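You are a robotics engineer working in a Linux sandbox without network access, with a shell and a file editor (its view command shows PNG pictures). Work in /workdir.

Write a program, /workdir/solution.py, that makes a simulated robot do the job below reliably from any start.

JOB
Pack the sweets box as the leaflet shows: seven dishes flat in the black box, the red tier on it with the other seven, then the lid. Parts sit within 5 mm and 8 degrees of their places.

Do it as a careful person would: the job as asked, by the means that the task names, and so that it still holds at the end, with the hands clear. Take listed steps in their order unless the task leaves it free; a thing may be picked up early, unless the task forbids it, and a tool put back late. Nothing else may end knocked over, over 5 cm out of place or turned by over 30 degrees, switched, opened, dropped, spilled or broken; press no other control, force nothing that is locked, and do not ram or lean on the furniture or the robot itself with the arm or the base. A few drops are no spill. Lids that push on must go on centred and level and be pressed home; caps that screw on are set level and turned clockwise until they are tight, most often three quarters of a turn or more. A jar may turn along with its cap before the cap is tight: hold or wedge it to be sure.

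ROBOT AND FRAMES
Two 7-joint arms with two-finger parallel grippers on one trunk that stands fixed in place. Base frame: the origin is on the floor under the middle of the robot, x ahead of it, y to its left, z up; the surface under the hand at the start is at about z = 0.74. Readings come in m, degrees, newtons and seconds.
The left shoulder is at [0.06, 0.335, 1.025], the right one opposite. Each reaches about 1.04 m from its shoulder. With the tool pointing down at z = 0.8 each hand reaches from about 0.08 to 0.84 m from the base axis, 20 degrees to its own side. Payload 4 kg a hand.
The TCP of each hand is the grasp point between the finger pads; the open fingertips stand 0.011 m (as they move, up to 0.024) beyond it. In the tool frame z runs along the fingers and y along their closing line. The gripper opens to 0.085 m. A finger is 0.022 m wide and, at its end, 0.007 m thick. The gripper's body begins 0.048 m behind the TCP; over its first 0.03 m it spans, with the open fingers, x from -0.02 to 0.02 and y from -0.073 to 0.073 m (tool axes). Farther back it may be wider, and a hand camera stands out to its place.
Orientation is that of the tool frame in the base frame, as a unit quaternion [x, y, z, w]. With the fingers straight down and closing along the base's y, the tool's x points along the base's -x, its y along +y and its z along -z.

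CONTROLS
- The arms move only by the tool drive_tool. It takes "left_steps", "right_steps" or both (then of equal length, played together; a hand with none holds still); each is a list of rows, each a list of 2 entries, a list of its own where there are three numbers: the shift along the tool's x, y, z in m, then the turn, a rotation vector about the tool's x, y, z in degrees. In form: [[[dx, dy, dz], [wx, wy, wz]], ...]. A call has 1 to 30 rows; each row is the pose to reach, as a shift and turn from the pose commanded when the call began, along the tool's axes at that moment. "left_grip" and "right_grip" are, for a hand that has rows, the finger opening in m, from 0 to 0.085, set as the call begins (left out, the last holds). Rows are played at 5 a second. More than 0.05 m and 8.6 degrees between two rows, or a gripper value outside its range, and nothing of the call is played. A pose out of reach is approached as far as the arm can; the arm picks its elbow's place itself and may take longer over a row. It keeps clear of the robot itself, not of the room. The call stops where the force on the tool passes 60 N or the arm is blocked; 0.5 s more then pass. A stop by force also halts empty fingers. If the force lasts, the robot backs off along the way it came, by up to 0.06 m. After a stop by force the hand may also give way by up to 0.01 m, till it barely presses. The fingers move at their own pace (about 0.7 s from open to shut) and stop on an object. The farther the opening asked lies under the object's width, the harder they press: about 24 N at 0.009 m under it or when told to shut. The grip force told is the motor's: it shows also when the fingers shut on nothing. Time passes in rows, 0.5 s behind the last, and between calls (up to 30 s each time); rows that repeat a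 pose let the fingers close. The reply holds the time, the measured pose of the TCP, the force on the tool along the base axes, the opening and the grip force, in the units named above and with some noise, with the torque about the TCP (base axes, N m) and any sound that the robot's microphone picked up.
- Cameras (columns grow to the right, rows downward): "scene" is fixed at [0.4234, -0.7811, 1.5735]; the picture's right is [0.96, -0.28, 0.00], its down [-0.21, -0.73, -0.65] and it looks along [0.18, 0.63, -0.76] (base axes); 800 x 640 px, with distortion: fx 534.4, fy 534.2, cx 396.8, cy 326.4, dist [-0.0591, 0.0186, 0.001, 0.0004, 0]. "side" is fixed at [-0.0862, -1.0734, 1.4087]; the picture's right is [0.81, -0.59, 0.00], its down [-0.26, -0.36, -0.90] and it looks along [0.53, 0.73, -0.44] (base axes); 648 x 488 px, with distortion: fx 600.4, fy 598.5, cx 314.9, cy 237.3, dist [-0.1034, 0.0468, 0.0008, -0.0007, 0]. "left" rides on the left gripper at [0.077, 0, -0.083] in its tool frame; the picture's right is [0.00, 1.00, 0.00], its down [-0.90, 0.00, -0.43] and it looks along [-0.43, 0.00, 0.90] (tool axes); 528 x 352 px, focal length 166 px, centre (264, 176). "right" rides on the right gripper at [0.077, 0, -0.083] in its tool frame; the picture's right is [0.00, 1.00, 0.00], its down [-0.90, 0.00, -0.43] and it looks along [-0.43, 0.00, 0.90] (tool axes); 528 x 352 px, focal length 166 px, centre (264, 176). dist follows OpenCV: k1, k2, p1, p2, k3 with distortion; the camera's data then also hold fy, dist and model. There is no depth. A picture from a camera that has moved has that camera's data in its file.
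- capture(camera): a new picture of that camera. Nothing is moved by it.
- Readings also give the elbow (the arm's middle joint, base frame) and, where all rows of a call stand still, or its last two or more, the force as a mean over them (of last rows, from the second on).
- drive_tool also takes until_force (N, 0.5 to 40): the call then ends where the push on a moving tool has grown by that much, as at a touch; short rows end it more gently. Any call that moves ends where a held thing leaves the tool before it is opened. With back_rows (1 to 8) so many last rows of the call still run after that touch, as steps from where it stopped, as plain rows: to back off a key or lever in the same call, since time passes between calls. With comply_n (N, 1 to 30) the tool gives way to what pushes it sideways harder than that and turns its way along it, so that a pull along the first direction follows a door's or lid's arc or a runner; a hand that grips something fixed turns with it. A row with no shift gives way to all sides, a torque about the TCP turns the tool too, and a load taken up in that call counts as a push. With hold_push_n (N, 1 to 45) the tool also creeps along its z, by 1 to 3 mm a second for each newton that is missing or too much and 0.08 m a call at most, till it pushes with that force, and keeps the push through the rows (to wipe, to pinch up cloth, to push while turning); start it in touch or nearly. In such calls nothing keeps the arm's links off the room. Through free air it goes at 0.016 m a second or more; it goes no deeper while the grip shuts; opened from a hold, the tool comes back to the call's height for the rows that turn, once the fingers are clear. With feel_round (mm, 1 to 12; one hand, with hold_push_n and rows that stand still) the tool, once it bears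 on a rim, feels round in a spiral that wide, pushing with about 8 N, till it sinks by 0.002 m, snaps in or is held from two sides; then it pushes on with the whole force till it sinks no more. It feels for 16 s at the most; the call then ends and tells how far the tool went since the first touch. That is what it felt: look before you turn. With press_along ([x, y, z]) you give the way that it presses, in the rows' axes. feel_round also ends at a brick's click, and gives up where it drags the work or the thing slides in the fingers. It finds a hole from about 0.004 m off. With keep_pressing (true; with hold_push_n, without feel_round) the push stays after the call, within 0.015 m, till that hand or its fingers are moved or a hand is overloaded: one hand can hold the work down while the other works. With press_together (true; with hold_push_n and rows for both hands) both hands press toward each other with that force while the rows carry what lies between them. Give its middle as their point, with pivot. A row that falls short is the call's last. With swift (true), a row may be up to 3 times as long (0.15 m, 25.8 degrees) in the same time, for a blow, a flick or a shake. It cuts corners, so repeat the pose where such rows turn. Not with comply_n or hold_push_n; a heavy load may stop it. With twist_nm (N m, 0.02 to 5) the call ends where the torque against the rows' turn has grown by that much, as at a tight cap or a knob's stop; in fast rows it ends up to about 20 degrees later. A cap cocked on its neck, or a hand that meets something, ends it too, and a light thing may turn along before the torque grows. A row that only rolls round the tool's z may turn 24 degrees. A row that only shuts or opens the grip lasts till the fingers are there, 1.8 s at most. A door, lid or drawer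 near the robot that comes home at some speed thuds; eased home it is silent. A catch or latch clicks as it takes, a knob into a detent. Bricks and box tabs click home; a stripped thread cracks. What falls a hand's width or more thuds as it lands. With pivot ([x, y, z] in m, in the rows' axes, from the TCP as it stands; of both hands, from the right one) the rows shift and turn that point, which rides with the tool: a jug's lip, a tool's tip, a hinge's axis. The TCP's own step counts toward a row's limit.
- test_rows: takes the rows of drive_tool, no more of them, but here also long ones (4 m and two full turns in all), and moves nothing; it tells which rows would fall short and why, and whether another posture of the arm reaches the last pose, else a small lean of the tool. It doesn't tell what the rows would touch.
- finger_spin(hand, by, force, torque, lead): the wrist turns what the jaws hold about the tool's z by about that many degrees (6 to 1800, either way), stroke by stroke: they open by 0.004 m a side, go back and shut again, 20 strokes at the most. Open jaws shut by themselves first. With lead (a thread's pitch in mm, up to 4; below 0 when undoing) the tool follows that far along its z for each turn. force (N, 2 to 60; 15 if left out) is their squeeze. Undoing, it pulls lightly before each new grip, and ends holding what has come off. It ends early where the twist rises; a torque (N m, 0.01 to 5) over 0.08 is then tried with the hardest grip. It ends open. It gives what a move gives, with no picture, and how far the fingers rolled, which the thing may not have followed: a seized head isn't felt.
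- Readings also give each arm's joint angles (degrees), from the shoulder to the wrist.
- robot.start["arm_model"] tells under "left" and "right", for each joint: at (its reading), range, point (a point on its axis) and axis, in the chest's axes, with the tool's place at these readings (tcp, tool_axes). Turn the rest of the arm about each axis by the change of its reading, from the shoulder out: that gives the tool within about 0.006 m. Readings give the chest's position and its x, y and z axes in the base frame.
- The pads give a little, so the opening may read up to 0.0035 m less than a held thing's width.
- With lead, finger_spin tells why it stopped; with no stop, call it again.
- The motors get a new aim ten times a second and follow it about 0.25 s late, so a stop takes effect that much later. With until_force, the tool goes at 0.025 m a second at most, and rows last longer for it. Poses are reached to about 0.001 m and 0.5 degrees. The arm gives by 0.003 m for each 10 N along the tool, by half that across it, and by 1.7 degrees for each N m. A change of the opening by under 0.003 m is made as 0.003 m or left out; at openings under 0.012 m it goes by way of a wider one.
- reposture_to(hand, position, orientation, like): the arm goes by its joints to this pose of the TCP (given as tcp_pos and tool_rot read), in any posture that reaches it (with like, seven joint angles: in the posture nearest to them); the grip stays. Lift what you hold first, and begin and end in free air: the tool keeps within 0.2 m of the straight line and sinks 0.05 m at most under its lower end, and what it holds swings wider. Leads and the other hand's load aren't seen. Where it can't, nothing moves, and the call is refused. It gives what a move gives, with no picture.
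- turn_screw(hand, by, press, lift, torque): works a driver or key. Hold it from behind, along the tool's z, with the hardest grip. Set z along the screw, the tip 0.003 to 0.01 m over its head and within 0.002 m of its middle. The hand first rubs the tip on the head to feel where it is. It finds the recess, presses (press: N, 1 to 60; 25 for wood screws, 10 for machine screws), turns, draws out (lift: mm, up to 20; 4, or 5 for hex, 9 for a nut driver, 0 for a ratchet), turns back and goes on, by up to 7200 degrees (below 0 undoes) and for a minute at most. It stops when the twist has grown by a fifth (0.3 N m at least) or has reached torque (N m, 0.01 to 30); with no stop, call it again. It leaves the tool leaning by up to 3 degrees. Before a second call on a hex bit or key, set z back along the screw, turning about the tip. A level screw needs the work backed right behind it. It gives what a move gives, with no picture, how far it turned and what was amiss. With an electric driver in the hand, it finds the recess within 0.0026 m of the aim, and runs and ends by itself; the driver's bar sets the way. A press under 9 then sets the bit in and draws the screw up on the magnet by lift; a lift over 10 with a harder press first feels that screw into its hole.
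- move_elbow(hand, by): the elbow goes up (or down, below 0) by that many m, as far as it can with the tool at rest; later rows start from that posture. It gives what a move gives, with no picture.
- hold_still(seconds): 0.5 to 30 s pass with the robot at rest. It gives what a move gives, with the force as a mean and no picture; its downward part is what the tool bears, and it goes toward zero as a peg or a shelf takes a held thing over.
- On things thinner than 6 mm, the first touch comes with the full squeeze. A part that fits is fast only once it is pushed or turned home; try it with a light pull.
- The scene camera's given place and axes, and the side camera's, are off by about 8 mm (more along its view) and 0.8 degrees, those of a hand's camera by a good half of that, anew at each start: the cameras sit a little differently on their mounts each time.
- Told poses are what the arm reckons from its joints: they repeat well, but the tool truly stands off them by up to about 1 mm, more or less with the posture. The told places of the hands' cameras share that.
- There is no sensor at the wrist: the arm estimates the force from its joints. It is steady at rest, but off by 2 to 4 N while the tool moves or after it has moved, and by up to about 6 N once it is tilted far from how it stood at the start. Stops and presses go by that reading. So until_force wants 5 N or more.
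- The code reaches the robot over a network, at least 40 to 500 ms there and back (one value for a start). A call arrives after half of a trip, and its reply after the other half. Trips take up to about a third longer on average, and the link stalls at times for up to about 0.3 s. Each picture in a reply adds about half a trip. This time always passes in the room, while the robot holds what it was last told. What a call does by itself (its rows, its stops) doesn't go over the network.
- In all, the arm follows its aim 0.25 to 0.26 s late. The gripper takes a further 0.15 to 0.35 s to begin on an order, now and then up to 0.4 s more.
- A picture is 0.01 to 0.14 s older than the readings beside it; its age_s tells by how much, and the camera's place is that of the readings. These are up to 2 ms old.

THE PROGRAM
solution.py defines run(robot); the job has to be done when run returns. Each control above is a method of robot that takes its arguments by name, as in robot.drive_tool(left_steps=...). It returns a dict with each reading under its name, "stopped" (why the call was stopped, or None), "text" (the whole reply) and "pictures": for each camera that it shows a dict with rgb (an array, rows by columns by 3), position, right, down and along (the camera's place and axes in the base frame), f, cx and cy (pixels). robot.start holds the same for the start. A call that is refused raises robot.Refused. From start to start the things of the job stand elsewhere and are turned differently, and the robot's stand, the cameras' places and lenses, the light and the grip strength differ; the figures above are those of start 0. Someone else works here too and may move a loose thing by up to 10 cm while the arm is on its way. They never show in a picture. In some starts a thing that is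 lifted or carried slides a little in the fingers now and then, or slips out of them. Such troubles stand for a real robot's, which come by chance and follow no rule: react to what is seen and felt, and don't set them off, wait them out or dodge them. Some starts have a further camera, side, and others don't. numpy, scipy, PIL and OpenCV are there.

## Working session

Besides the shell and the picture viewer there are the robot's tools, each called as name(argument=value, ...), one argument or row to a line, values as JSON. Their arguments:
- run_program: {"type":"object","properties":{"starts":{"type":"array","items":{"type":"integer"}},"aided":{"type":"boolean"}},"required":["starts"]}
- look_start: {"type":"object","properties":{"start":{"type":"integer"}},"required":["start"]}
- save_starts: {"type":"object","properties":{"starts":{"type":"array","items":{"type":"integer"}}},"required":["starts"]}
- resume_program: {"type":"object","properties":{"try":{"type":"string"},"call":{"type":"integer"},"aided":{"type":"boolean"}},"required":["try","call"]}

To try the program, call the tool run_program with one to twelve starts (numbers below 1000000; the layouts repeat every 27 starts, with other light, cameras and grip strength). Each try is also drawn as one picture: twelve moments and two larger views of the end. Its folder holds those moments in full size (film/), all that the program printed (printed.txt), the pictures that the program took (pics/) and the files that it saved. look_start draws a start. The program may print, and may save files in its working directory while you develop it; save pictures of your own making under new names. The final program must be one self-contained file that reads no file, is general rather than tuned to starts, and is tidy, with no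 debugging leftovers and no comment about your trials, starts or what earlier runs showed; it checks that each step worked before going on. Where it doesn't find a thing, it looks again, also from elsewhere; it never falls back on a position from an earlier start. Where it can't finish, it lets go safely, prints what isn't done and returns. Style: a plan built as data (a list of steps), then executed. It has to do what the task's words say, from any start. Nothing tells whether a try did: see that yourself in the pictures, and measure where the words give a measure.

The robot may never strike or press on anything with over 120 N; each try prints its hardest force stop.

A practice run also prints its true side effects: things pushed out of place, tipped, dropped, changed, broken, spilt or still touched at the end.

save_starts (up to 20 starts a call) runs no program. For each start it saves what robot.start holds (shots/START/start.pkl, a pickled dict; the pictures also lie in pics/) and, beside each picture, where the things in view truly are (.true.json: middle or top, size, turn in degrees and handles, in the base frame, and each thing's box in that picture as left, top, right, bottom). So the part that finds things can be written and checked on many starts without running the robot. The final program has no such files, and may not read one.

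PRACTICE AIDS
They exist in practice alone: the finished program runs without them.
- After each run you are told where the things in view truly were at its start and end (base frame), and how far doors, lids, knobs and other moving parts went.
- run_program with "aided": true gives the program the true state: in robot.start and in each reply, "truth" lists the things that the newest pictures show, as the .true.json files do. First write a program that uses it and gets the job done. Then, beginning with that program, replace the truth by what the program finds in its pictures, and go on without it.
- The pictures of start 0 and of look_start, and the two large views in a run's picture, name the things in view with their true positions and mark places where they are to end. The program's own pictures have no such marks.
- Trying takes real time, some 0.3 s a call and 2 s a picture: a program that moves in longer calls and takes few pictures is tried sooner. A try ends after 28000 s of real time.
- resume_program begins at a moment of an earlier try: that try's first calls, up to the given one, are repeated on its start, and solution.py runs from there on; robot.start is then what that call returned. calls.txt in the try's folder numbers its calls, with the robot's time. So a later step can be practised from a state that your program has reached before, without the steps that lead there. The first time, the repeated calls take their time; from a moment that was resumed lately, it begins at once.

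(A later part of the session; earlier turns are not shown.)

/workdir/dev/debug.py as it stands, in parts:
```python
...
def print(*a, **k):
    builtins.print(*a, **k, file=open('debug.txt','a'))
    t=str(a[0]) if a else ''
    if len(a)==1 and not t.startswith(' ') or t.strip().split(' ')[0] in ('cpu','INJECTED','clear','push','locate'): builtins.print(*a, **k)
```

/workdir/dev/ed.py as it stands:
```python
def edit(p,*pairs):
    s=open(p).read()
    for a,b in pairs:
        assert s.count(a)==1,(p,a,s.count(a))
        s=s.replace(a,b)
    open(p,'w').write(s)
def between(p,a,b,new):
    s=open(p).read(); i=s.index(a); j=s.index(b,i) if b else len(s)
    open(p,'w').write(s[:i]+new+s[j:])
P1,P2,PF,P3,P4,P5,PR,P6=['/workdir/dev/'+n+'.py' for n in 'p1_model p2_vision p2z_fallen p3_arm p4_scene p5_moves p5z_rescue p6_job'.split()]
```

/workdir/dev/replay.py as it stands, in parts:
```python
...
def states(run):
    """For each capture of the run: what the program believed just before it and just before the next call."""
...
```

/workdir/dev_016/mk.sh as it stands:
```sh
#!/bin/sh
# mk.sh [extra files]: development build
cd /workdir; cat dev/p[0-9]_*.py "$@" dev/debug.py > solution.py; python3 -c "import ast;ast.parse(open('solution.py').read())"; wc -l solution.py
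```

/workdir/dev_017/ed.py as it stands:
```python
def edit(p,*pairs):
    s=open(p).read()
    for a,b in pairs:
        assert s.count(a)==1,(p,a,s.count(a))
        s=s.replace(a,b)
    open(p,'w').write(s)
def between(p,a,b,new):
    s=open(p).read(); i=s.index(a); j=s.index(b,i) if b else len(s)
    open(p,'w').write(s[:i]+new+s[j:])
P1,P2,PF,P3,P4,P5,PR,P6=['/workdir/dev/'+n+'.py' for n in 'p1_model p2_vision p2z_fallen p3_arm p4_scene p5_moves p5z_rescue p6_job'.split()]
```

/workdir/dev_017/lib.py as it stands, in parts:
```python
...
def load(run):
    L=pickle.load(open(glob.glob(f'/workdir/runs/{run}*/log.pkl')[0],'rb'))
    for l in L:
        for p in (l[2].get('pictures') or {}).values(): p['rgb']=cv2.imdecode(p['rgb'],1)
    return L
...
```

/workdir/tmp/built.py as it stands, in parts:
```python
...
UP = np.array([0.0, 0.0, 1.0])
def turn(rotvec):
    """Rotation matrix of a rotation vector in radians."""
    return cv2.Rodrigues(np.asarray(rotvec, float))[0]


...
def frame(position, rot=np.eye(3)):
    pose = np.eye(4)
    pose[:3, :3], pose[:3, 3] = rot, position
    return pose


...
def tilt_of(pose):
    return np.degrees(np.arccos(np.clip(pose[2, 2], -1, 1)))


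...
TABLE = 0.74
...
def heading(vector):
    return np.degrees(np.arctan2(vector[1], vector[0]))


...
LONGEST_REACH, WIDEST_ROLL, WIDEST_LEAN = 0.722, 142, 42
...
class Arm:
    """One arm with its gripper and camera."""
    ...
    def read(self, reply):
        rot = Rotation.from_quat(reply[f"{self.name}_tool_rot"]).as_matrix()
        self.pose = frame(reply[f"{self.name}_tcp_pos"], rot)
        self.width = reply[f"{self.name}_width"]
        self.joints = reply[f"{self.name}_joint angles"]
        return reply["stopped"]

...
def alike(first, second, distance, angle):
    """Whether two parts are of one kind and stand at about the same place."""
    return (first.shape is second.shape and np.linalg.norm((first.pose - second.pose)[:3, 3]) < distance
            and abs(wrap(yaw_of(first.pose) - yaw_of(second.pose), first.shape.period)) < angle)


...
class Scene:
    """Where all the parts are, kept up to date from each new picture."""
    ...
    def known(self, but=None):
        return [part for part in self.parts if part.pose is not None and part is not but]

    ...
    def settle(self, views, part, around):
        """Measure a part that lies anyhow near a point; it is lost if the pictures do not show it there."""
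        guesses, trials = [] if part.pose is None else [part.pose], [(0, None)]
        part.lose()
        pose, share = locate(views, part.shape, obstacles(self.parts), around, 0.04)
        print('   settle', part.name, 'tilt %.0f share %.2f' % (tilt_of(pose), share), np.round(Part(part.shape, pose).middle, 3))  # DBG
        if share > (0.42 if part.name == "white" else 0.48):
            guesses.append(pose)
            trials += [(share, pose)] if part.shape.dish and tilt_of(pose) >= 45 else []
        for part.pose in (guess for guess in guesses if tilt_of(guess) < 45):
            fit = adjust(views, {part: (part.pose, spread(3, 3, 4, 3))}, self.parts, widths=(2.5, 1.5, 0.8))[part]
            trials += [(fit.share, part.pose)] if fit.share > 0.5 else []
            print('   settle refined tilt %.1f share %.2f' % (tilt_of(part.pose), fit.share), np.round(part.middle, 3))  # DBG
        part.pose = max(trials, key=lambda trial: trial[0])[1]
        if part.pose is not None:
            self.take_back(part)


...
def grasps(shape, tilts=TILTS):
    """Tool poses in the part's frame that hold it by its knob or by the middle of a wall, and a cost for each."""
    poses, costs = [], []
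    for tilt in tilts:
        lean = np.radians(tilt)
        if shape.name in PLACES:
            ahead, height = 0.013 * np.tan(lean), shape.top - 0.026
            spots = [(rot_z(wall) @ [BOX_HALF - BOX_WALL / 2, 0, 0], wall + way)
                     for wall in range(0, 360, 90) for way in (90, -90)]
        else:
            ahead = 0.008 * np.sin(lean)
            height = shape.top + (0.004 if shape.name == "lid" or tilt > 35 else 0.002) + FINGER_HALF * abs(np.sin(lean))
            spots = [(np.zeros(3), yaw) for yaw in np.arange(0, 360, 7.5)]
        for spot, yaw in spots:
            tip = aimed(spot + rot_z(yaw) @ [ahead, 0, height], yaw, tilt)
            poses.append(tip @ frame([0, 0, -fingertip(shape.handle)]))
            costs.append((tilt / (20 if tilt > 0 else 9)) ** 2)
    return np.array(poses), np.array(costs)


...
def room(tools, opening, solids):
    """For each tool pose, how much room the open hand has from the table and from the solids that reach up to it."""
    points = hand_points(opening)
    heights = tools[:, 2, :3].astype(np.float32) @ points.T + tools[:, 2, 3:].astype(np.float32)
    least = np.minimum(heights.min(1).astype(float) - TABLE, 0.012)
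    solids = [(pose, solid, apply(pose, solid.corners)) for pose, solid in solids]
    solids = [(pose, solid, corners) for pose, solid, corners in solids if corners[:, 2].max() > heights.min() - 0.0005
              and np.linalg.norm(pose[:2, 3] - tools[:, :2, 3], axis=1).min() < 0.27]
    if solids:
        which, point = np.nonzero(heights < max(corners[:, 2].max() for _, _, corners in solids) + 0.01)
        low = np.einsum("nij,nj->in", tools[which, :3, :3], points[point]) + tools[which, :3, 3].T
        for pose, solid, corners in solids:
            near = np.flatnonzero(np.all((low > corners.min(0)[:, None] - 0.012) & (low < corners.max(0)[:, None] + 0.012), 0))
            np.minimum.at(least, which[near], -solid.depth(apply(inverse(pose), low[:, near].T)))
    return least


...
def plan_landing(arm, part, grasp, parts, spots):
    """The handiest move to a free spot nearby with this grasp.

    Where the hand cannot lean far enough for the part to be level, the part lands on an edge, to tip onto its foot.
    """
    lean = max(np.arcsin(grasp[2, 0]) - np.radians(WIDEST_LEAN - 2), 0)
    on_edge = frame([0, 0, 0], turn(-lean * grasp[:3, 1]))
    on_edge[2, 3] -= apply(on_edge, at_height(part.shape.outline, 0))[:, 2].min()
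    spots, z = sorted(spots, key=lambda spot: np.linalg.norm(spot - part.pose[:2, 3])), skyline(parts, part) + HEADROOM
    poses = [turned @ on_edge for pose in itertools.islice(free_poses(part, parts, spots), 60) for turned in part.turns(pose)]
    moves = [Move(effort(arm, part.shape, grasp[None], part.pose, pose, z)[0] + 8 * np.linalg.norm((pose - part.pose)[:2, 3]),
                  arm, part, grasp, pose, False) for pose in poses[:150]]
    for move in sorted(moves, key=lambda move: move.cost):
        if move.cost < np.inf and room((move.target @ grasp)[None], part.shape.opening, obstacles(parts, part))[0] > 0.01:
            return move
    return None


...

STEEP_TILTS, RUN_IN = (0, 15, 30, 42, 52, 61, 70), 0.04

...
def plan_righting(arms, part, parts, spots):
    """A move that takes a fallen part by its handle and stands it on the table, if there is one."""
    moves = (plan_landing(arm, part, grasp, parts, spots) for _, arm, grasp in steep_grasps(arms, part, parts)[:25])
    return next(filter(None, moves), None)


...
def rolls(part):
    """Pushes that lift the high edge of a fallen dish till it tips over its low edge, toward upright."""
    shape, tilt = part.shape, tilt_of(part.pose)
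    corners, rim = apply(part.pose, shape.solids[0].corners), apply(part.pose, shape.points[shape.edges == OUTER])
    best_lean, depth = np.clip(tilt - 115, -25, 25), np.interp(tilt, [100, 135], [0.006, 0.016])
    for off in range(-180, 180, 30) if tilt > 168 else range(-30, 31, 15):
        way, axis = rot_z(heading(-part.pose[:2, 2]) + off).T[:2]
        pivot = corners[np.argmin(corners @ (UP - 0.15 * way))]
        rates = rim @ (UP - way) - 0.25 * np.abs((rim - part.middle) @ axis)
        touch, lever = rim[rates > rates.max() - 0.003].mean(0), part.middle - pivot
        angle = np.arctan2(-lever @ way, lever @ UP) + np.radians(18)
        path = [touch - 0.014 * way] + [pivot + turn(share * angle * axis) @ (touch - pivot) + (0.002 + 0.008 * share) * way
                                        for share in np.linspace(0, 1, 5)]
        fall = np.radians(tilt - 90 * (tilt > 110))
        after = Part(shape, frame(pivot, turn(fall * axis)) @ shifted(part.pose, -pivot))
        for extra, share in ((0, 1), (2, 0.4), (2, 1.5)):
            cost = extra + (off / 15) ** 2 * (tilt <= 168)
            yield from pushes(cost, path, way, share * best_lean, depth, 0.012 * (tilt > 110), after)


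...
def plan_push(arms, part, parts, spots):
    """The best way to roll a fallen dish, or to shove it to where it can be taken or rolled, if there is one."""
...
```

View /workdir/tmp/m1.png

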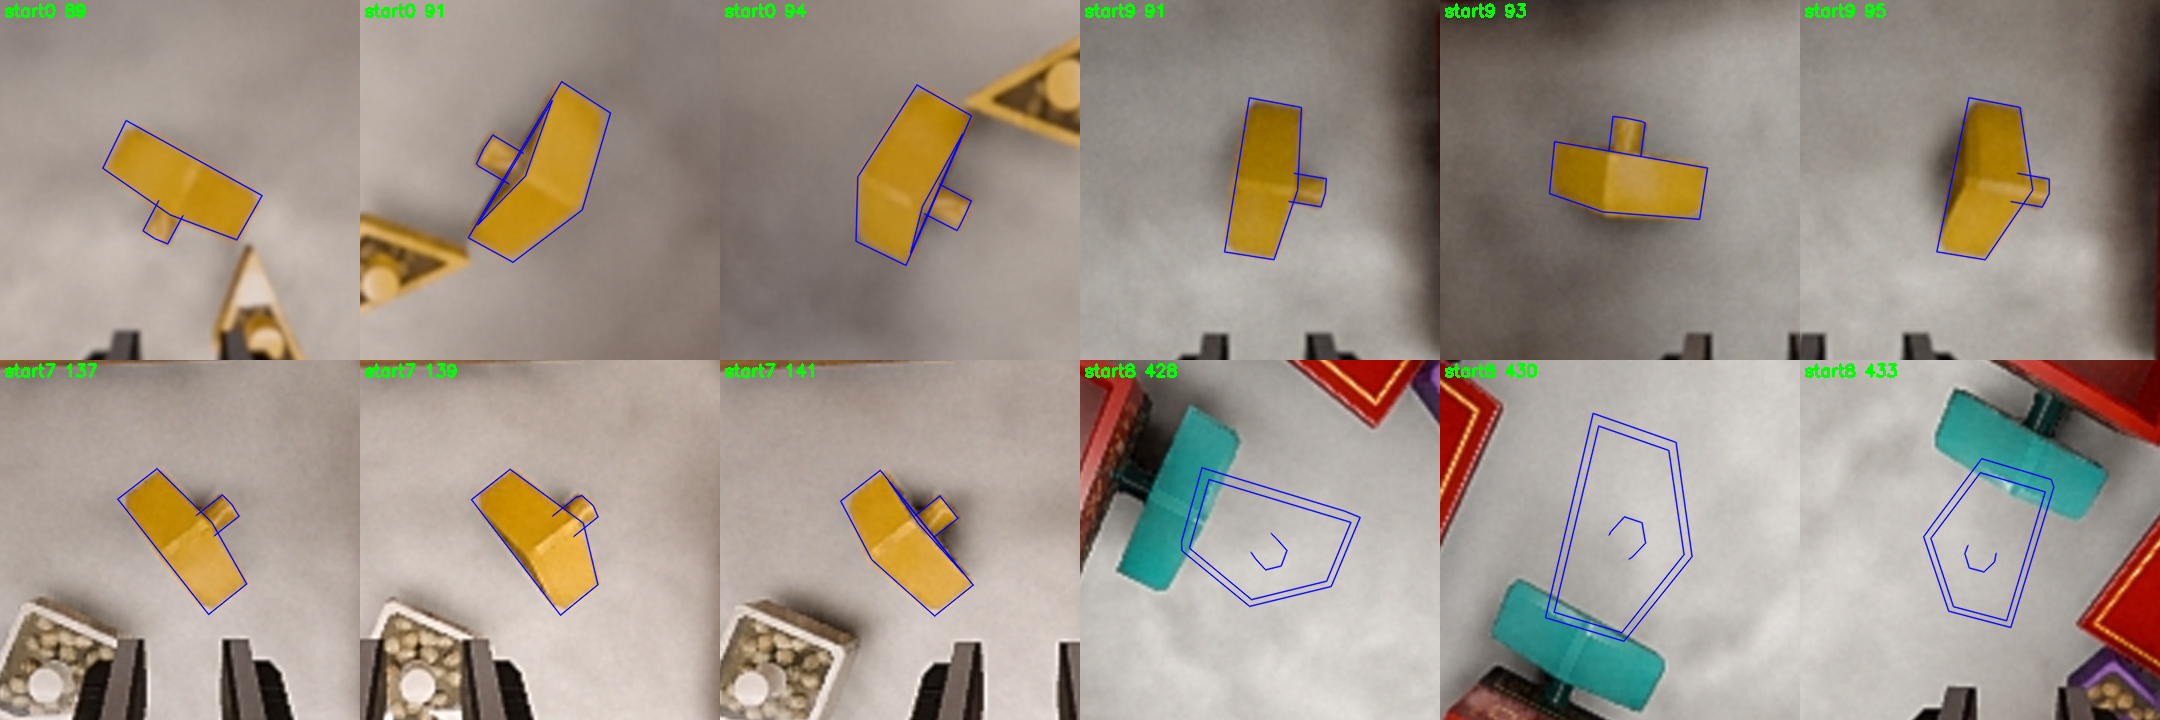

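```bash
cd /workdir && export OMP_NUM_THREADS=1 && cat > tmp/e.py <<'EOF'
import sys; sys.path.insert(0,'dev')
from ed import *
edit(P4,("            trials += [(fit.share, part.pose)] if fit.share > 0.5 else []\n",
"""            if fit.share > 0.5 and not any(alike(part, other, 0.02, 360) for other in self.known(part)):
                trials.append((fit.share, part.pose))
"""))
edit(P5,("least = np.minimum(heights.min(1).astype(float) - TABLE, 0.012)","least = np.minimum(heights.min(1).astype(float) - TABLE + 0.003, 0.012)"),
('''shape.name == "lid" or tilt > 35''','''shape.name == "lid" or abs(tilt) > 35'''),
("costs.append((tilt / (20 if tilt > 0 else 9)) ** 2)","costs.append((tilt / 20) ** 2 + (tilt < 0))"),
("""    lean = max(np.arcsin(grasp[2, 0]) - np.radians(WIDEST_LEAN - 2), 0)
    on_edge = frame([0, 0, 0], turn(-lean * grasp[:3, 1]))
""","""    lean, widest = np.arcsin(grasp[2, 0]), np.radians(WIDEST_LEAN - 2)
    on_edge = frame([0, 0, 0], turn((np.clip(lean, -widest, widest) - lean) * grasp[:3, 1]))
"""))
edit(PR,("(0, 15, 30, 42, 52, 61, 70), 0.04","(-74, -63, -52, -35, -15, 0, 15, 30, 42, 52, 63, 74), 0.04"),
("""        angle = np.arctan2(-lever @ way, lever @ UP) + np.radians(18)
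""","""        tipping = np.degrees(np.arctan2(-lever @ way, lever @ UP))
        angle = np.radians(tipping + 18)
"""),
("cost = extra + (off / 15) ** 2 * (tilt <= 168)","cost = extra + (off / 15) ** 2 * (tilt <= 168) + 40 * (tilt < 110 and tipping > 40)"),
("[0.006, 0.016]","[0.008, 0.016]"))
EOF
python3 tmp/e.py
cat > tmp/d6.py <<'EOF'
# rescue planner on the fallen states of recorded runs
import sys; sys.path.insert(0,'/workdir/dev')
from replay import *
import re
class R: pass
def describe(arms,p,sc,spots):
    t=time.time(); m=plan_righting(arms,p,sc.parts,spots); o='%s %.0f %s k%.0f: '%(p.name,tilt_of(p.pose),p.middle,heading(p.pose[:2,2]))
    if m: return o+'grasp %s rel %.0f lean %.0f -> %.0f res %.0f moved %.0f cost %.1f (%.1fs)'%(m.arm.name,np.degrees(np.arcsin(m.grasp[2,0])),180-tilt_of(p.pose@m.grasp),180-tilt_of(m.target@m.grasp),tilt_of(m.target),1000*np.linalg.norm((m.target-p.pose)[:2,3]),m.cost,time.time()-t)
    u=plan_push(arms,p,sc.parts,spots)
    return o+('push %s %s lean %.0f cost %.1f way %s'%(u.arm.name,'shove' if u.opening>0.02 else 'roll',180-tilt_of(u.tools[0]),u.cost,np.round((u.tools[-1]-u.tools[0])[:3,3]*1000)) if u else 'NONE')+' (%.1fs)'%(time.time()-t)
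def state(run,k):
    S=states(run); s=S['shots'][max(j for j in S['shots'] if j<=k)]['after']; sc=Scene()
    for p,(n,pose,t) in zip(sc.parts,s['parts']): p.pose=pose; p.tray=None if t is None else sc.parts[t]
    r=R(); r.start=pickle.load(open(f'/workdir/shots/{int(run.split("start")[1])%27}/start.pkl','rb'))
    return {Arm(r,h):0 for h in('left','right')},sc,S['spots']
if __name__=='__main__':
  for run in sys.argv[1:]:
    seen=[]
    for k in [int(x) for x in re.findall(r'^(?:push|clear).*call (\d+)',open(f'/workdir/runs/{run}/debug.txt').read(),re.M)]+([434] if run=='020_start8' else []):
        arms,sc,spots=state(run,k); p=max(sc.known(),key=lambda p:tilt_of(p.pose))
        if tilt_of(p.pose)<20 or any(np.linalg.norm(p.middle-q)<0.025 for q in seen): continue
        seen.append(p.middle); print(run,k,describe(arms,p,sc,spots))
EOF
python3 tmp/d6.py 020_start0 020_start7 020_start8 020_start9; python3 tmp/d5.py 2>&1 | cut -c1-150
```

```text
020_start0 95 yellow 90 [0.771 0.404 0.754] k152: grasp left rel -74 lean 16 -> 40 res 34 moved 140 cost 1.9 (0.1s)
020_start0 149 yellow 90 [0.75  0.417 0.753] k153: grasp left rel -74 lean 16 -> 40 res 34 moved 156 cost 1.8 (0.1s)
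020_start7 83 green 92 [ 0.608 -0.017  0.775] k-64: grasp right rel 63 lean 32 -> 40 res 23 moved 130 cost 1.5 (0.1s)
020_start7 142 yellow 94 [0.893 0.265 0.756] k-51: push left roll lean 33 cost 3.9 way [-19.  42.   5.] (0.2s)
020_start7 190 yellow 93 [0.886 0.294 0.756] k-46: push left roll lean 34 cost 47.8 way [-44.  80.  11.] (0.3s)
020_start8 80 blue 92 [0.533 0.156 0.761] k105: grasp left rel -52 lean 41 -> 40 res 12 moved 28 cost 0.6 (0.2s)
020_start8 116 yellow 89 [0.814 0.345 0.762] k-87: grasp left rel 74 lean 21 -> 40 res 34 moved 82 cost 1.7 (0.1s)
020_start8 198 purple 90 [ 0.714 -0.382  0.769] k48: push right roll lean 25 cost 0.1 way [-53. -59.   0.] (0.5s)
020_start8 284 pink 128 [ 0.421 -0.125  0.766] k-81: push left shove lean 0 cost 10.6 way [47. 40.  0.] (7.2s)
020_start8 306 pink 129 [ 0.46  -0.103  0.765] k-89: push left roll lean 27 cost 12.0 way [-41.  68.  27.] (7.2s)
020_start8 378 purple 144 [ 0.765 -0.282  0.768] k-122: push right shove lean 20 cost 7.5 way [-62.   0.   0.] (0.9s)
020_start8 397 purple 144 [ 0.73  -0.277  0.768] k-154: push right roll lean 35 cost 2.0 way [66. 32. 29.] (1.8s)
020_start9 96 yellow 92 [0.816 0.208 0.754] k-100: push left shove lean 38 cost 21.7 way [-116.   98.    0.] (1.0s)
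020_start9 193 yellow 89 [0.776 0.207 0.755] k-112: grasp left rel 74 lean 15 -> 40 res 34 moved 33 cost 1.5 (0.1s)
1 green 27 [0.616 0.107] k12: grasp left rel 15 lean 12 -> 15 res 0 moved 31 cost 0.6 (0.1s) push right roll lean 25 cost 3.4 way [-16.  -4.  -5.] (2.
4 white 176 [0.625 0.249] k-159:  (0.0s) push left roll lean 25 cost 0.9 way [ 15. 100.  63.] (0.6s)
7 green 90 [0.707 0.175] k-167: grasp left rel -74 lean 17 -> 40 res 34 moved 60 cost 1.1 (0.4s) push right shove lean 26 cost 18.1 way [11. 61.  0.] 
9 yellow 85 [0.807 0.487] k147: grasp left rel -52 lean 33 -> 40 res 12 moved 131 cost 2.2 (0.1s) push left shove lean 20 cost 11.9 way [ 58. -21.   0
10 white 144 [0.661 0.248] k-74:  (0.0s) push left roll lean 25 cost 1.8 way [-1. 79. 32.] (0.5s)
11 purple 159 [ 0.743 -0.393] k-58:  (0.0s) push right shove lean 26 cost 23.3 way [-47. -40.   0.] (0.7s)
13 pink 93 [ 0.499 -0.301] k42: grasp right rel 63 lean 30 -> 40 res 23 moved 20 cost 0.8 (0.2s) push right shove lean 0 cost 8.5 way [62.  0.  0.] (2
15 red 91 [0.502 0.376] k-101: grasp left rel -52 lean 39 -> 40 res 12 moved 91 cost 1.1 (0.1s) push left shove lean 0 cost 7.6 way [  26. -150.    0.
18 white 51 [ 0.867 -0.016] k98: grasp left rel 30 lean 35 -> 30 res 0 moved 214 cost 2.9 (0.2s) no push (0.1s)
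19 purple 141 [ 0.453 -0.257] k156:  (0.0s) push right roll lean 35 cost 2.2 way [ 56. -24.  21.] (0.8s)
23 green 90 [0.646 0.174] k65: grasp left rel 63 lean 27 -> 40 res 23 moved 15 cost 0.6 (0.1s) push left roll lean 25 cost 0.2 way [-33. -70.   0.] (0
25 yellow 91 [0.788 0.184] k35:  (0.0s) push left shove lean 32 cost 9.9 way [-62.   0.   0.] (0.6s)
27 pink 90 [ 0.684 -0.381] k85: grasp right rel 52 lean 41 -> 40 res 12 moved 10 cost 0.4 (0.1s) push right roll lean 25 cost 3.2 way [ -6. -67.   5.]
32 yellow 90 [0.764 0.245] k28:  (0.0s) push left shove lean 32 cost 27.6 way [-102.    0.    0.] (1.4s)
34 purple 143 [ 0.429 -0.106] k-110:  (0.0s) push left roll lean 10 cost 2.0 way [24. 67. 27.] (2.7s)
35 teal 90 [ 0.59  -0.256] k156: grasp right rel -52 lean 38 -> 40 res 12 moved 8 cost 0.8 (0.3s) push right roll lean 25 cost 0.5 way [ 65. -30.   3.
36 pink 88 [ 0.819 -0.461] k67: grasp right rel 74 lean 25 -> 40 res 34 moved 131 cost 2.4 (0.1s) push right shove lean 38 cost 12.0 way [-76. 132.   
42 white 78 [0.547 0.039] k-163: grasp left rel 42 lean 36 -> 40 res 2 moved 25 cost 1.5 (0.2s) push left roll lean 25 cost 0.6 way [56. 17. -2.] (3.5
43 purple 141 [ 0.849 -0.391] k-75:  (0.0s) push right roll lean 28 cost 5.7 way [ 0. 81. 31.] (0.2s)
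44 teal 147 [ 0.718 -0.361] k112:  (0.0s) push right roll lean 25 cost 0.2 way [ 26. -65.  27.] (0.7s)
45 orange 157 [ 0.737 -0.296] k-39:  (0.0s) push right roll lean 28 cost 5.1 way [-55.  75.  46.] (0.6s)
```

```bash
cd /workdir && ls && ls dev && wc -l dev/p[0-9]*_*.py && cat dev/mk.sh && cat dev/p1_model.py
```

```text
dev
dev_014
dev_016
dev_017
pics
runs
shots
solution.py
start0
tmp
calls.py
cases.py
debug.py
drops.py
e1.py
ed.py
exp_common.py
geo.py
geo2.py
lib.py
mk.sh
mont.py
p1_model.py
p2_vision.py
p2z_fallen.py
p3_arm.py
p4_scene.py
p5_moves.py
p5z_rescue.py
p6_job.py
replay.py
sift_ba.py
truth.py
x_drop.py
x_rescue.py
x_slip.py
x_survey.py
   346 dev/p1_model.py
   393 dev/p2_vision.py
   128 dev/p2z_fallen.py
   167 dev/p3_arm.py
   277 dev/p4_scene.py
   178 dev/p5_moves.py
   123 dev/p5z_rescue.py
   439 dev/p6_job.py
  2051 total
#!/bin/sh
# mk.sh [extra files]: development build
cd /workdir; cat dev/p[0-9]*_*.py "$@" dev/debug.py > solution.py; python3 -c "import ast;ast.parse(open('solution.py').read())"; wc -l solution.py
"""Pack the sweets box: a tangram of dishes, the red tier, a flower of dishes, the lid.

Every part is found and measured with the hand cameras by fitting the edges of its model to the
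pictures. Lengths are in metres, angles in degrees unless a name says otherwise.
"""
import contextlib
import copy
import functools
import itertools
from dataclasses import dataclass, field, replace

import cv2
import numpy as np
from scipy.optimize import least_squares
from scipy.spatial.transform import Rotation

# ---------------------------------------------------------------- rigid motions

UP = np.array([0.0, 0.0, 1.0])


def turn(rotvec):
    """Rotation matrix of a rotation vector in radians."""
    return cv2.Rodrigues(np.asarray(rotvec, float))[0]


def rotvec(rot):
    return Rotation.from_matrix(rot).as_rotvec()


def rot_z(degrees):
    return turn(UP * np.radians(degrees))


def frame(position, rot=np.eye(3)):
    pose = np.eye(4)
    pose[:3, :3], pose[:3, 3] = rot, position
    return pose


def flat(x, y, z, yaw):
    return frame([x, y, z], rot_z(yaw))


def inverse(pose):
    return frame(-pose[:3, :3].T @ pose[:3, 3], pose[:3, :3].T)


def apply(pose, points):
    return np.asarray(points) @ pose[:3, :3].T + pose[:3, 3]


def shifted(pose, by):
    return frame(pose[:3, 3] + by, pose[:3, :3])


def nudged(pose, step):
    """The pose shifted by step[:3] and turned about its own origin by step[3:] (base axes, radians)."""
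    return frame(pose[:3, 3] + step[:3], turn(step[3:]) @ pose[:3, :3])


def yaw_of(pose):
    return np.degrees(np.arctan2(pose[..., 1, 0] - pose[..., 0, 1], pose[..., 0, 0] + pose[..., 1, 1]))


def tilt_of(pose):
    return np.degrees(np.arccos(np.clip(pose[2, 2], -1, 1)))


def wrap(angle, period=360.0):
    return (angle + period / 2) % period - period / 2


def unit(vectors):
    return vectors / np.maximum(np.linalg.norm(vectors, axis=-1, keepdims=True), 1e-12)


# ---------------------------------------------------------------- the parts and the leaflet

TABLE = 0.74
PATTERN = 0.086
DISH_GAP, DISH_HEIGHT, DISH_RIM = 0.001, 0.0275, 0.004
DISH_CHAMFER, KNOB_RADIUS, KNOB_TOP = 0.0032, 0.0079, 0.0436
BOX_HALF, BOX_HEIGHT, BOX_WALL, BOX_RIM, BOX_FLOOR = 0.0915, 0.058, 0.006, 0.0045, 0.006
FOOT = 0.006
LID_TOP, LID_KNOB_RADIUS, LID_KNOB_TOP = 0.0114, 0.0147, 0.0378

HEX_X, HEX_Y = 0.54, 0.54 * np.sqrt(0.75)
TANGRAM = [("red", [(-1, 1), (0, 0), (1, 1)]),
           ("red", [(-1, -1), (0, 0), (-1, 1)]),
           ("green", [(1, 0), (0, -1), (1, -1)]),
           ("blue", [(-1, -1), (0, -1), (0.5, -0.5), (-0.5, -0.5)]),
           ("yellow", [(1, 1), (0.5, 0.5), (1, 0)]),
           ("white", [(0, 0), (0.5, -0.5), (1, 0), (0.5, 0.5)]),
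           ("yellow", [(0.5, -0.5), (0, 0), (-0.5, -0.5)])]
FLOWER = [("purple", [(-1, 1), (-1, 0), (-HEX_X, 0), (-HEX_X / 2, HEX_Y), (-0.5, 1)]),
          ("teal", [(1, 1), (0.5, 1), (HEX_X / 2, HEX_Y), (HEX_X, 0), (1, 0)]),
          ("purple", [(1, -1), (1, 0), (HEX_X, 0), (HEX_X / 2, -HEX_Y), (0.5, -1)]),
          ("teal", [(-1, -1), (-0.5, -1), (-HEX_X / 2, -HEX_Y), (-HEX_X, 0), (-1, 0)]),
          ("pink", [(0.5, 1), (-0.5, 1), (-HEX_X / 2, HEX_Y), (HEX_X / 2, HEX_Y)]),
          ("pink", [(-0.5, -1), (0.5, -1), (HEX_X / 2, -HEX_Y), (-HEX_X / 2, -HEX_Y)]),
          ("orange", [(HEX_X * np.cos(a), HEX_X * np.sin(a)) for a in np.radians(range(0, 360, 60))])]
SYMMETRY = {"blue": 2, "white": 4, "orange": 6, "box": 4, "tier": 4, "lid": 4}

OUTER, INNER, BOTTOM, KNOB = range(4)


def outward(polygon):
    """Outward normals of the sides of an anticlockwise polygon."""
    sides = unit(np.roll(polygon, -1, 0) - polygon)
    return np.column_stack([sides[:, 1], -sides[:, 0]])


def inset(polygon, by):
    after = outward(polygon)
    before = np.roll(after, 1, 0)
    return polygon - by * (before + after) / (1 + np.sum(before * after, 1, keepdims=True))


def square(half):
    return half * np.array([(-1.0, -1), (1, -1), (1, 1), (-1, 1)])


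def circle(radius, corners=16):
    angles = np.arange(corners) * 2 * np.pi / corners
    return radius * np.column_stack([np.cos(angles), np.sin(angles)])


def at_height(points, z):
    return np.column_stack([points, np.full(len(points), z)])


def footprint(points):
    """The convex polygon round the points as seen from above."""
    return cv2.convexHull(np.float32(points)[:, :2].copy())[:, 0]


def gap(first, second):
    """About how far two convex polygons lie apart; below zero, how deep they overlap."""
    ways = np.vstack([outward(first), -outward(second)]).T
    return ((second @ ways).min(0) - (first @ ways).max(0)).max()


class Solid:
    """An upright convex prism."""

    def __init__(self, polygon, low, high):
        normals = outward(polygon)
        self.normals = np.vstack([at_height(normals, 0), UP, -UP])
        self.offsets = np.r_[np.sum(normals * polygon, 1), high, -low]
        self.polygon, self.low, self.high = polygon, low, high
        self.corners = np.vstack([at_height(polygon, low), at_height(polygon, high)])

    def skin(self, spacing):
        """Points all over the surface."""
        ring = np.vstack([np.linspace(start, end, int(np.linalg.norm(end - start) / spacing) + 1, endpoint=False)
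                          for start, end in zip(self.polygon, np.roll(self.polygon, -1, 0))])
        levels = np.linspace(self.low, self.high, int((self.high - self.low) / spacing) + 2)
        inner = (ring[::2] + self.polygon.mean(0)) / 2
        return np.vstack([at_height(ring, z) for z in levels] + [at_height(inner, z) for z in (self.low, self.high)])

    def depth(self, points):
        """How deep the points lie inside; below zero, about how far outside."""
        return (self.offsets - points @ self.normals.T).min(-1)

    def plan_depth(self, points):
        """The same as seen from above."""
        return (self.offsets[:-2] - points @ self.normals[:-2].T).min(-1)

    def blocks(self, eye, points, margin):
        """Which of the sight lines from the eye to the points pass through the solid grown by the margin."""
        room = self.offsets + margin - self.normals @ eye
        rate = (points - eye) @ self.normals.T
        cut = room / np.where(np.abs(rate) < 1e-12, 1e-12, rate)
        enter = np.where(rate < 0, cut, 0).max(1)
        leave = np.where(rate >= 0, cut, 1).min(1)
        return np.maximum(enter, 0) < np.minimum(leave, 1)


class Shape:
    """The model of one kind of part: convex solids, and points along the edges that show in pictures."""

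    def __init__(self, name, outline, top, handle):
        self.name, self.outline, self.top = name, outline, top
        self.handle, self.opening = handle, handle + 0.008
        self.period = 360.0 / SYMMETRY.get(name, 1)
        self.radius, self.dish = np.linalg.norm(outline, axis=1).max(), name not in ("box", "tier", "lid")
        self.solids = []
        self.points, self.tangents, self.sides = np.zeros((3, 0, 3))
        self.edges, self.wires = np.zeros(0, int), np.zeros((0, 4, 3), np.float32)

    def add_points(self, points, tangent, side, edge):
        count = len(points)
        self.points = np.vstack([self.points, points])
        self.tangents = np.vstack([self.tangents, np.tile(tangent, (count, 1))])
        self.sides = np.vstack([self.sides, np.tile(side, (count, 1))])
        self.edges = np.r_[self.edges, np.full(count, edge)]

    def add_ring(self, polygon, z, edge, spacing, spare):
        """Points round a level polygon; 'sides' are the normals of the upright faces that meet there."""
        for start, end, normal in zip(polygon, np.roll(polygon, -1, 0), outward(polygon)):
            length = np.linalg.norm(end - start)
            count = max(1, int((length - 2 * spare) / spacing))
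            along = spare + (np.arange(count) + 0.5) * (length - 2 * spare) / count
            tangent = (end - start) / length
            side = -normal if edge == INNER else normal
            self.add_points(at_height(start + along[:, None] * tangent, z), [*tangent, 0], [*side, 0], edge)

    def add_wires(self, polygon, high, low=None):
        """The edges of a prism, or of an opening in its top: both ends and the normals of the faces left and right."""
        sides, top = at_height(outward(polygon), 0), at_height(polygon, high)
        for k, side in enumerate(np.roll(sides, 1, 0)):
            start, end = top[k - 1], top[k]
            if low is None:
                wires = [(end, start, UP, 0 * UP)]
            else:
                down = (low - high) * UP
                wires = [(start, end, UP, side), (end + down, end, side, sides[k]), (start + down, end + down, side, -UP)]
                wires = wires[:2] if low >= self.top else wires
            self.wires = np.vstack([self.wires, np.float32(wires)])


def dish_shape(name, outline):
    shape = Shape(name, outline, DISH_HEIGHT, 2 * KNOB_RADIUS)
    shape.solids = [Solid(outline, 0, DISH_HEIGHT), Solid(circle(KNOB_RADIUS, 8), DISH_HEIGHT, KNOB_TOP)]
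    shape.add_ring(outline, DISH_HEIGHT, OUTER, 0.0025, 0.005)
    shape.add_ring(inset(outline, DISH_RIM), DISH_HEIGHT, INNER, 0.0025, 0.003)
    shape.add_ring(outline, DISH_CHAMFER, BOTTOM, 0.005, 0.005)
    shape.add_ring(circle(KNOB_RADIUS), KNOB_TOP, KNOB, 1, 0)
    shape.add_wires(inset(outline, 0.0005), DISH_HEIGHT, 0.001)
    shape.add_wires(inset(outline, DISH_RIM), DISH_HEIGHT)
    shape.add_wires(circle(KNOB_RADIUS, 6), KNOB_TOP, DISH_HEIGHT)
    return shape


def tray_shape(name, foot):
    top = foot + BOX_HEIGHT
    outer, inner = square(BOX_HALF), square(BOX_HALF - BOX_WALL)
    shape = Shape(name, outer, top, BOX_WALL)
    shape.solids = [Solid(np.array([outer[k - 1], outer[k], inner[k], inner[k - 1]]), foot, top) for k in range(4)]
    shape.solids.append(Solid(outer, foot, foot + BOX_FLOOR))
    shape.add_ring(outer, top, OUTER, 0.004, 0.004)
    shape.add_ring(square(BOX_HALF - BOX_RIM), top, INNER, 0.004, 0.004)
    shape.add_ring(outer, foot + 0.0006, BOTTOM, 0.006, 0.004)
    shape.add_wires(outer, top, foot)
    shape.add_wires(square(BOX_HALF - BOX_RIM), top)
    return shape


def lid_shape():
    shape = Shape("lid", square(BOX_HALF), LID_TOP, 2 * LID_KNOB_RADIUS)
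    shape.solids = [Solid(shape.outline, FOOT, LID_TOP), Solid(circle(LID_KNOB_RADIUS, 8), LID_TOP, LID_KNOB_TOP)]
    shape.add_ring(shape.outline, LID_TOP, OUTER, 0.004, 0.004)
    shape.add_ring(shape.outline, FOOT, BOTTOM, 0.004, 0.004)
    shape.add_ring(circle(LID_KNOB_RADIUS, 24), LID_KNOB_TOP, KNOB, 1, 0)
    shape.add_wires(shape.outline, LID_TOP, FOOT)
    return shape


def heading(vector):
    return np.degrees(np.arctan2(vector[1], vector[0]))


def read_pattern(pattern, floor, shapes):
    """The places (kind, pose in the tray) of a pattern's dishes; adds each new kind to the shapes."""
    places = []
    for name, corners in pattern:
        tile = PATTERN * np.array(corners, float)
        middle = tile.mean(0)
        outline = inset(tile, DISH_GAP) - middle
        if name not in shapes:
            shapes[name] = dish_shape(name, outline)
        first = shapes[name].outline
        places.append((name, flat(*middle, floor, heading(outline[1] - outline[0]) - heading(first[1] - first[0]))))
    return places


SHAPES = {"box": tray_shape("box", 0), "tier": tray_shape("tier", FOOT), "lid": lid_shape()}
PLACES = {"box": read_pattern(TANGRAM, BOX_FLOOR, SHAPES), "tier": read_pattern(FLOWER, FOOT + BOX_FLOOR, SHAPES)}


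@dataclass(eq=False)
class Part:
    """A real part: its model, its pose (origin under its middle or its knob) and the tray that bears it.

    While the part is lost it has no pose, and 'last' tells where it was.
    """
    shape: Shape
    pose: np.ndarray = None
    tray: "Part" = None
    last: np.ndarray = None

    @property
    def name(self):
        return self.shape.name

    @property
    def middle(self):
        return apply(self.pose, UP * self.shape.top / 2)

    def solids(self):
        return [(self.pose, solid) for solid in self.shape.solids]

    def corners(self):
        return apply(self.pose, np.vstack([solid.corners for solid in self.shape.solids]))

    def lose(self):
        if self.pose is not None:
            self.last, self.pose = self.pose, None

    def turns(self, pose):
        """The poses that look the same as this one for a part of this shape."""
        return [pose @ flat(0, 0, 0, yaw) for yaw in np.arange(0, 359, self.shape.period)]


def all_parts():
    dishes = [name for places in PLACES.values() for name, _ in places]
    return [Part(SHAPES[name]) for name in ["box", "tier", "lid", *dishes]]


# ---------------------------------------------------------------- the gripper

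ALONG_X = frame([0, 0, 0], np.array([[0.0, 0, 1], [1, 0, 0], [0, 1, 0]]))
CAMERA_BODY = Solid(np.array([(0.02, -0.046), (0.1, -0.046), (0.1, 0.046), (0.02, 0.046)]), -0.13, -0.072)
WRIST_BODY = Solid(circle(0.048, 8), -0.2, -0.1)


def fingertip(opening):
    """How far the fingertips stand beyond the TCP."""
    return np.interp(opening, [0.015, 0.035, 0.06, 0.085], [0.0245, 0.0235, 0.019, 0.011])


def gripper_solids(opening):
    """The fingers, their links and the gripper's body, as (pose in the tool frame, solid)."""
    y, z = opening / 2, fingertip(opening)
    sections = [(0.011, [(y, z), (y, z - 0.04), (y + 0.014, z - 0.04), (y + 0.012, z - 0.012), (y + 0.007, z)]),
                (0.0135, [(y, z - 0.04), (y, z - 0.06), (y + 0.035, z - 0.06), (y + 0.035, z - 0.048),
                          (y + 0.016, z - 0.04)]),
                (0.0195, [(y + 0.001, z - 0.052), (0.007, -0.075), (0.022, -0.075), (y + 0.017, z - 0.052)]),
                (0.0135, [(y + 0.018, z - 0.048), (0.03, -0.095), (0.076, -0.095), (0.076, -0.072),
                          (y + 0.035, z - 0.048)])]
    solids = [Solid(np.array([(-0.045, -0.12), (0.045, -0.12), (0.035, -0.052), (-0.035, -0.052)]), -0.022, 0.022)]
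    for half, section in sections:
        section = np.array(section)
        solids += [Solid(section, -half, half), Solid((section * [-1, 1])[::-1], -half, half)]
    return [(ALONG_X, solid) for solid in solids]
```

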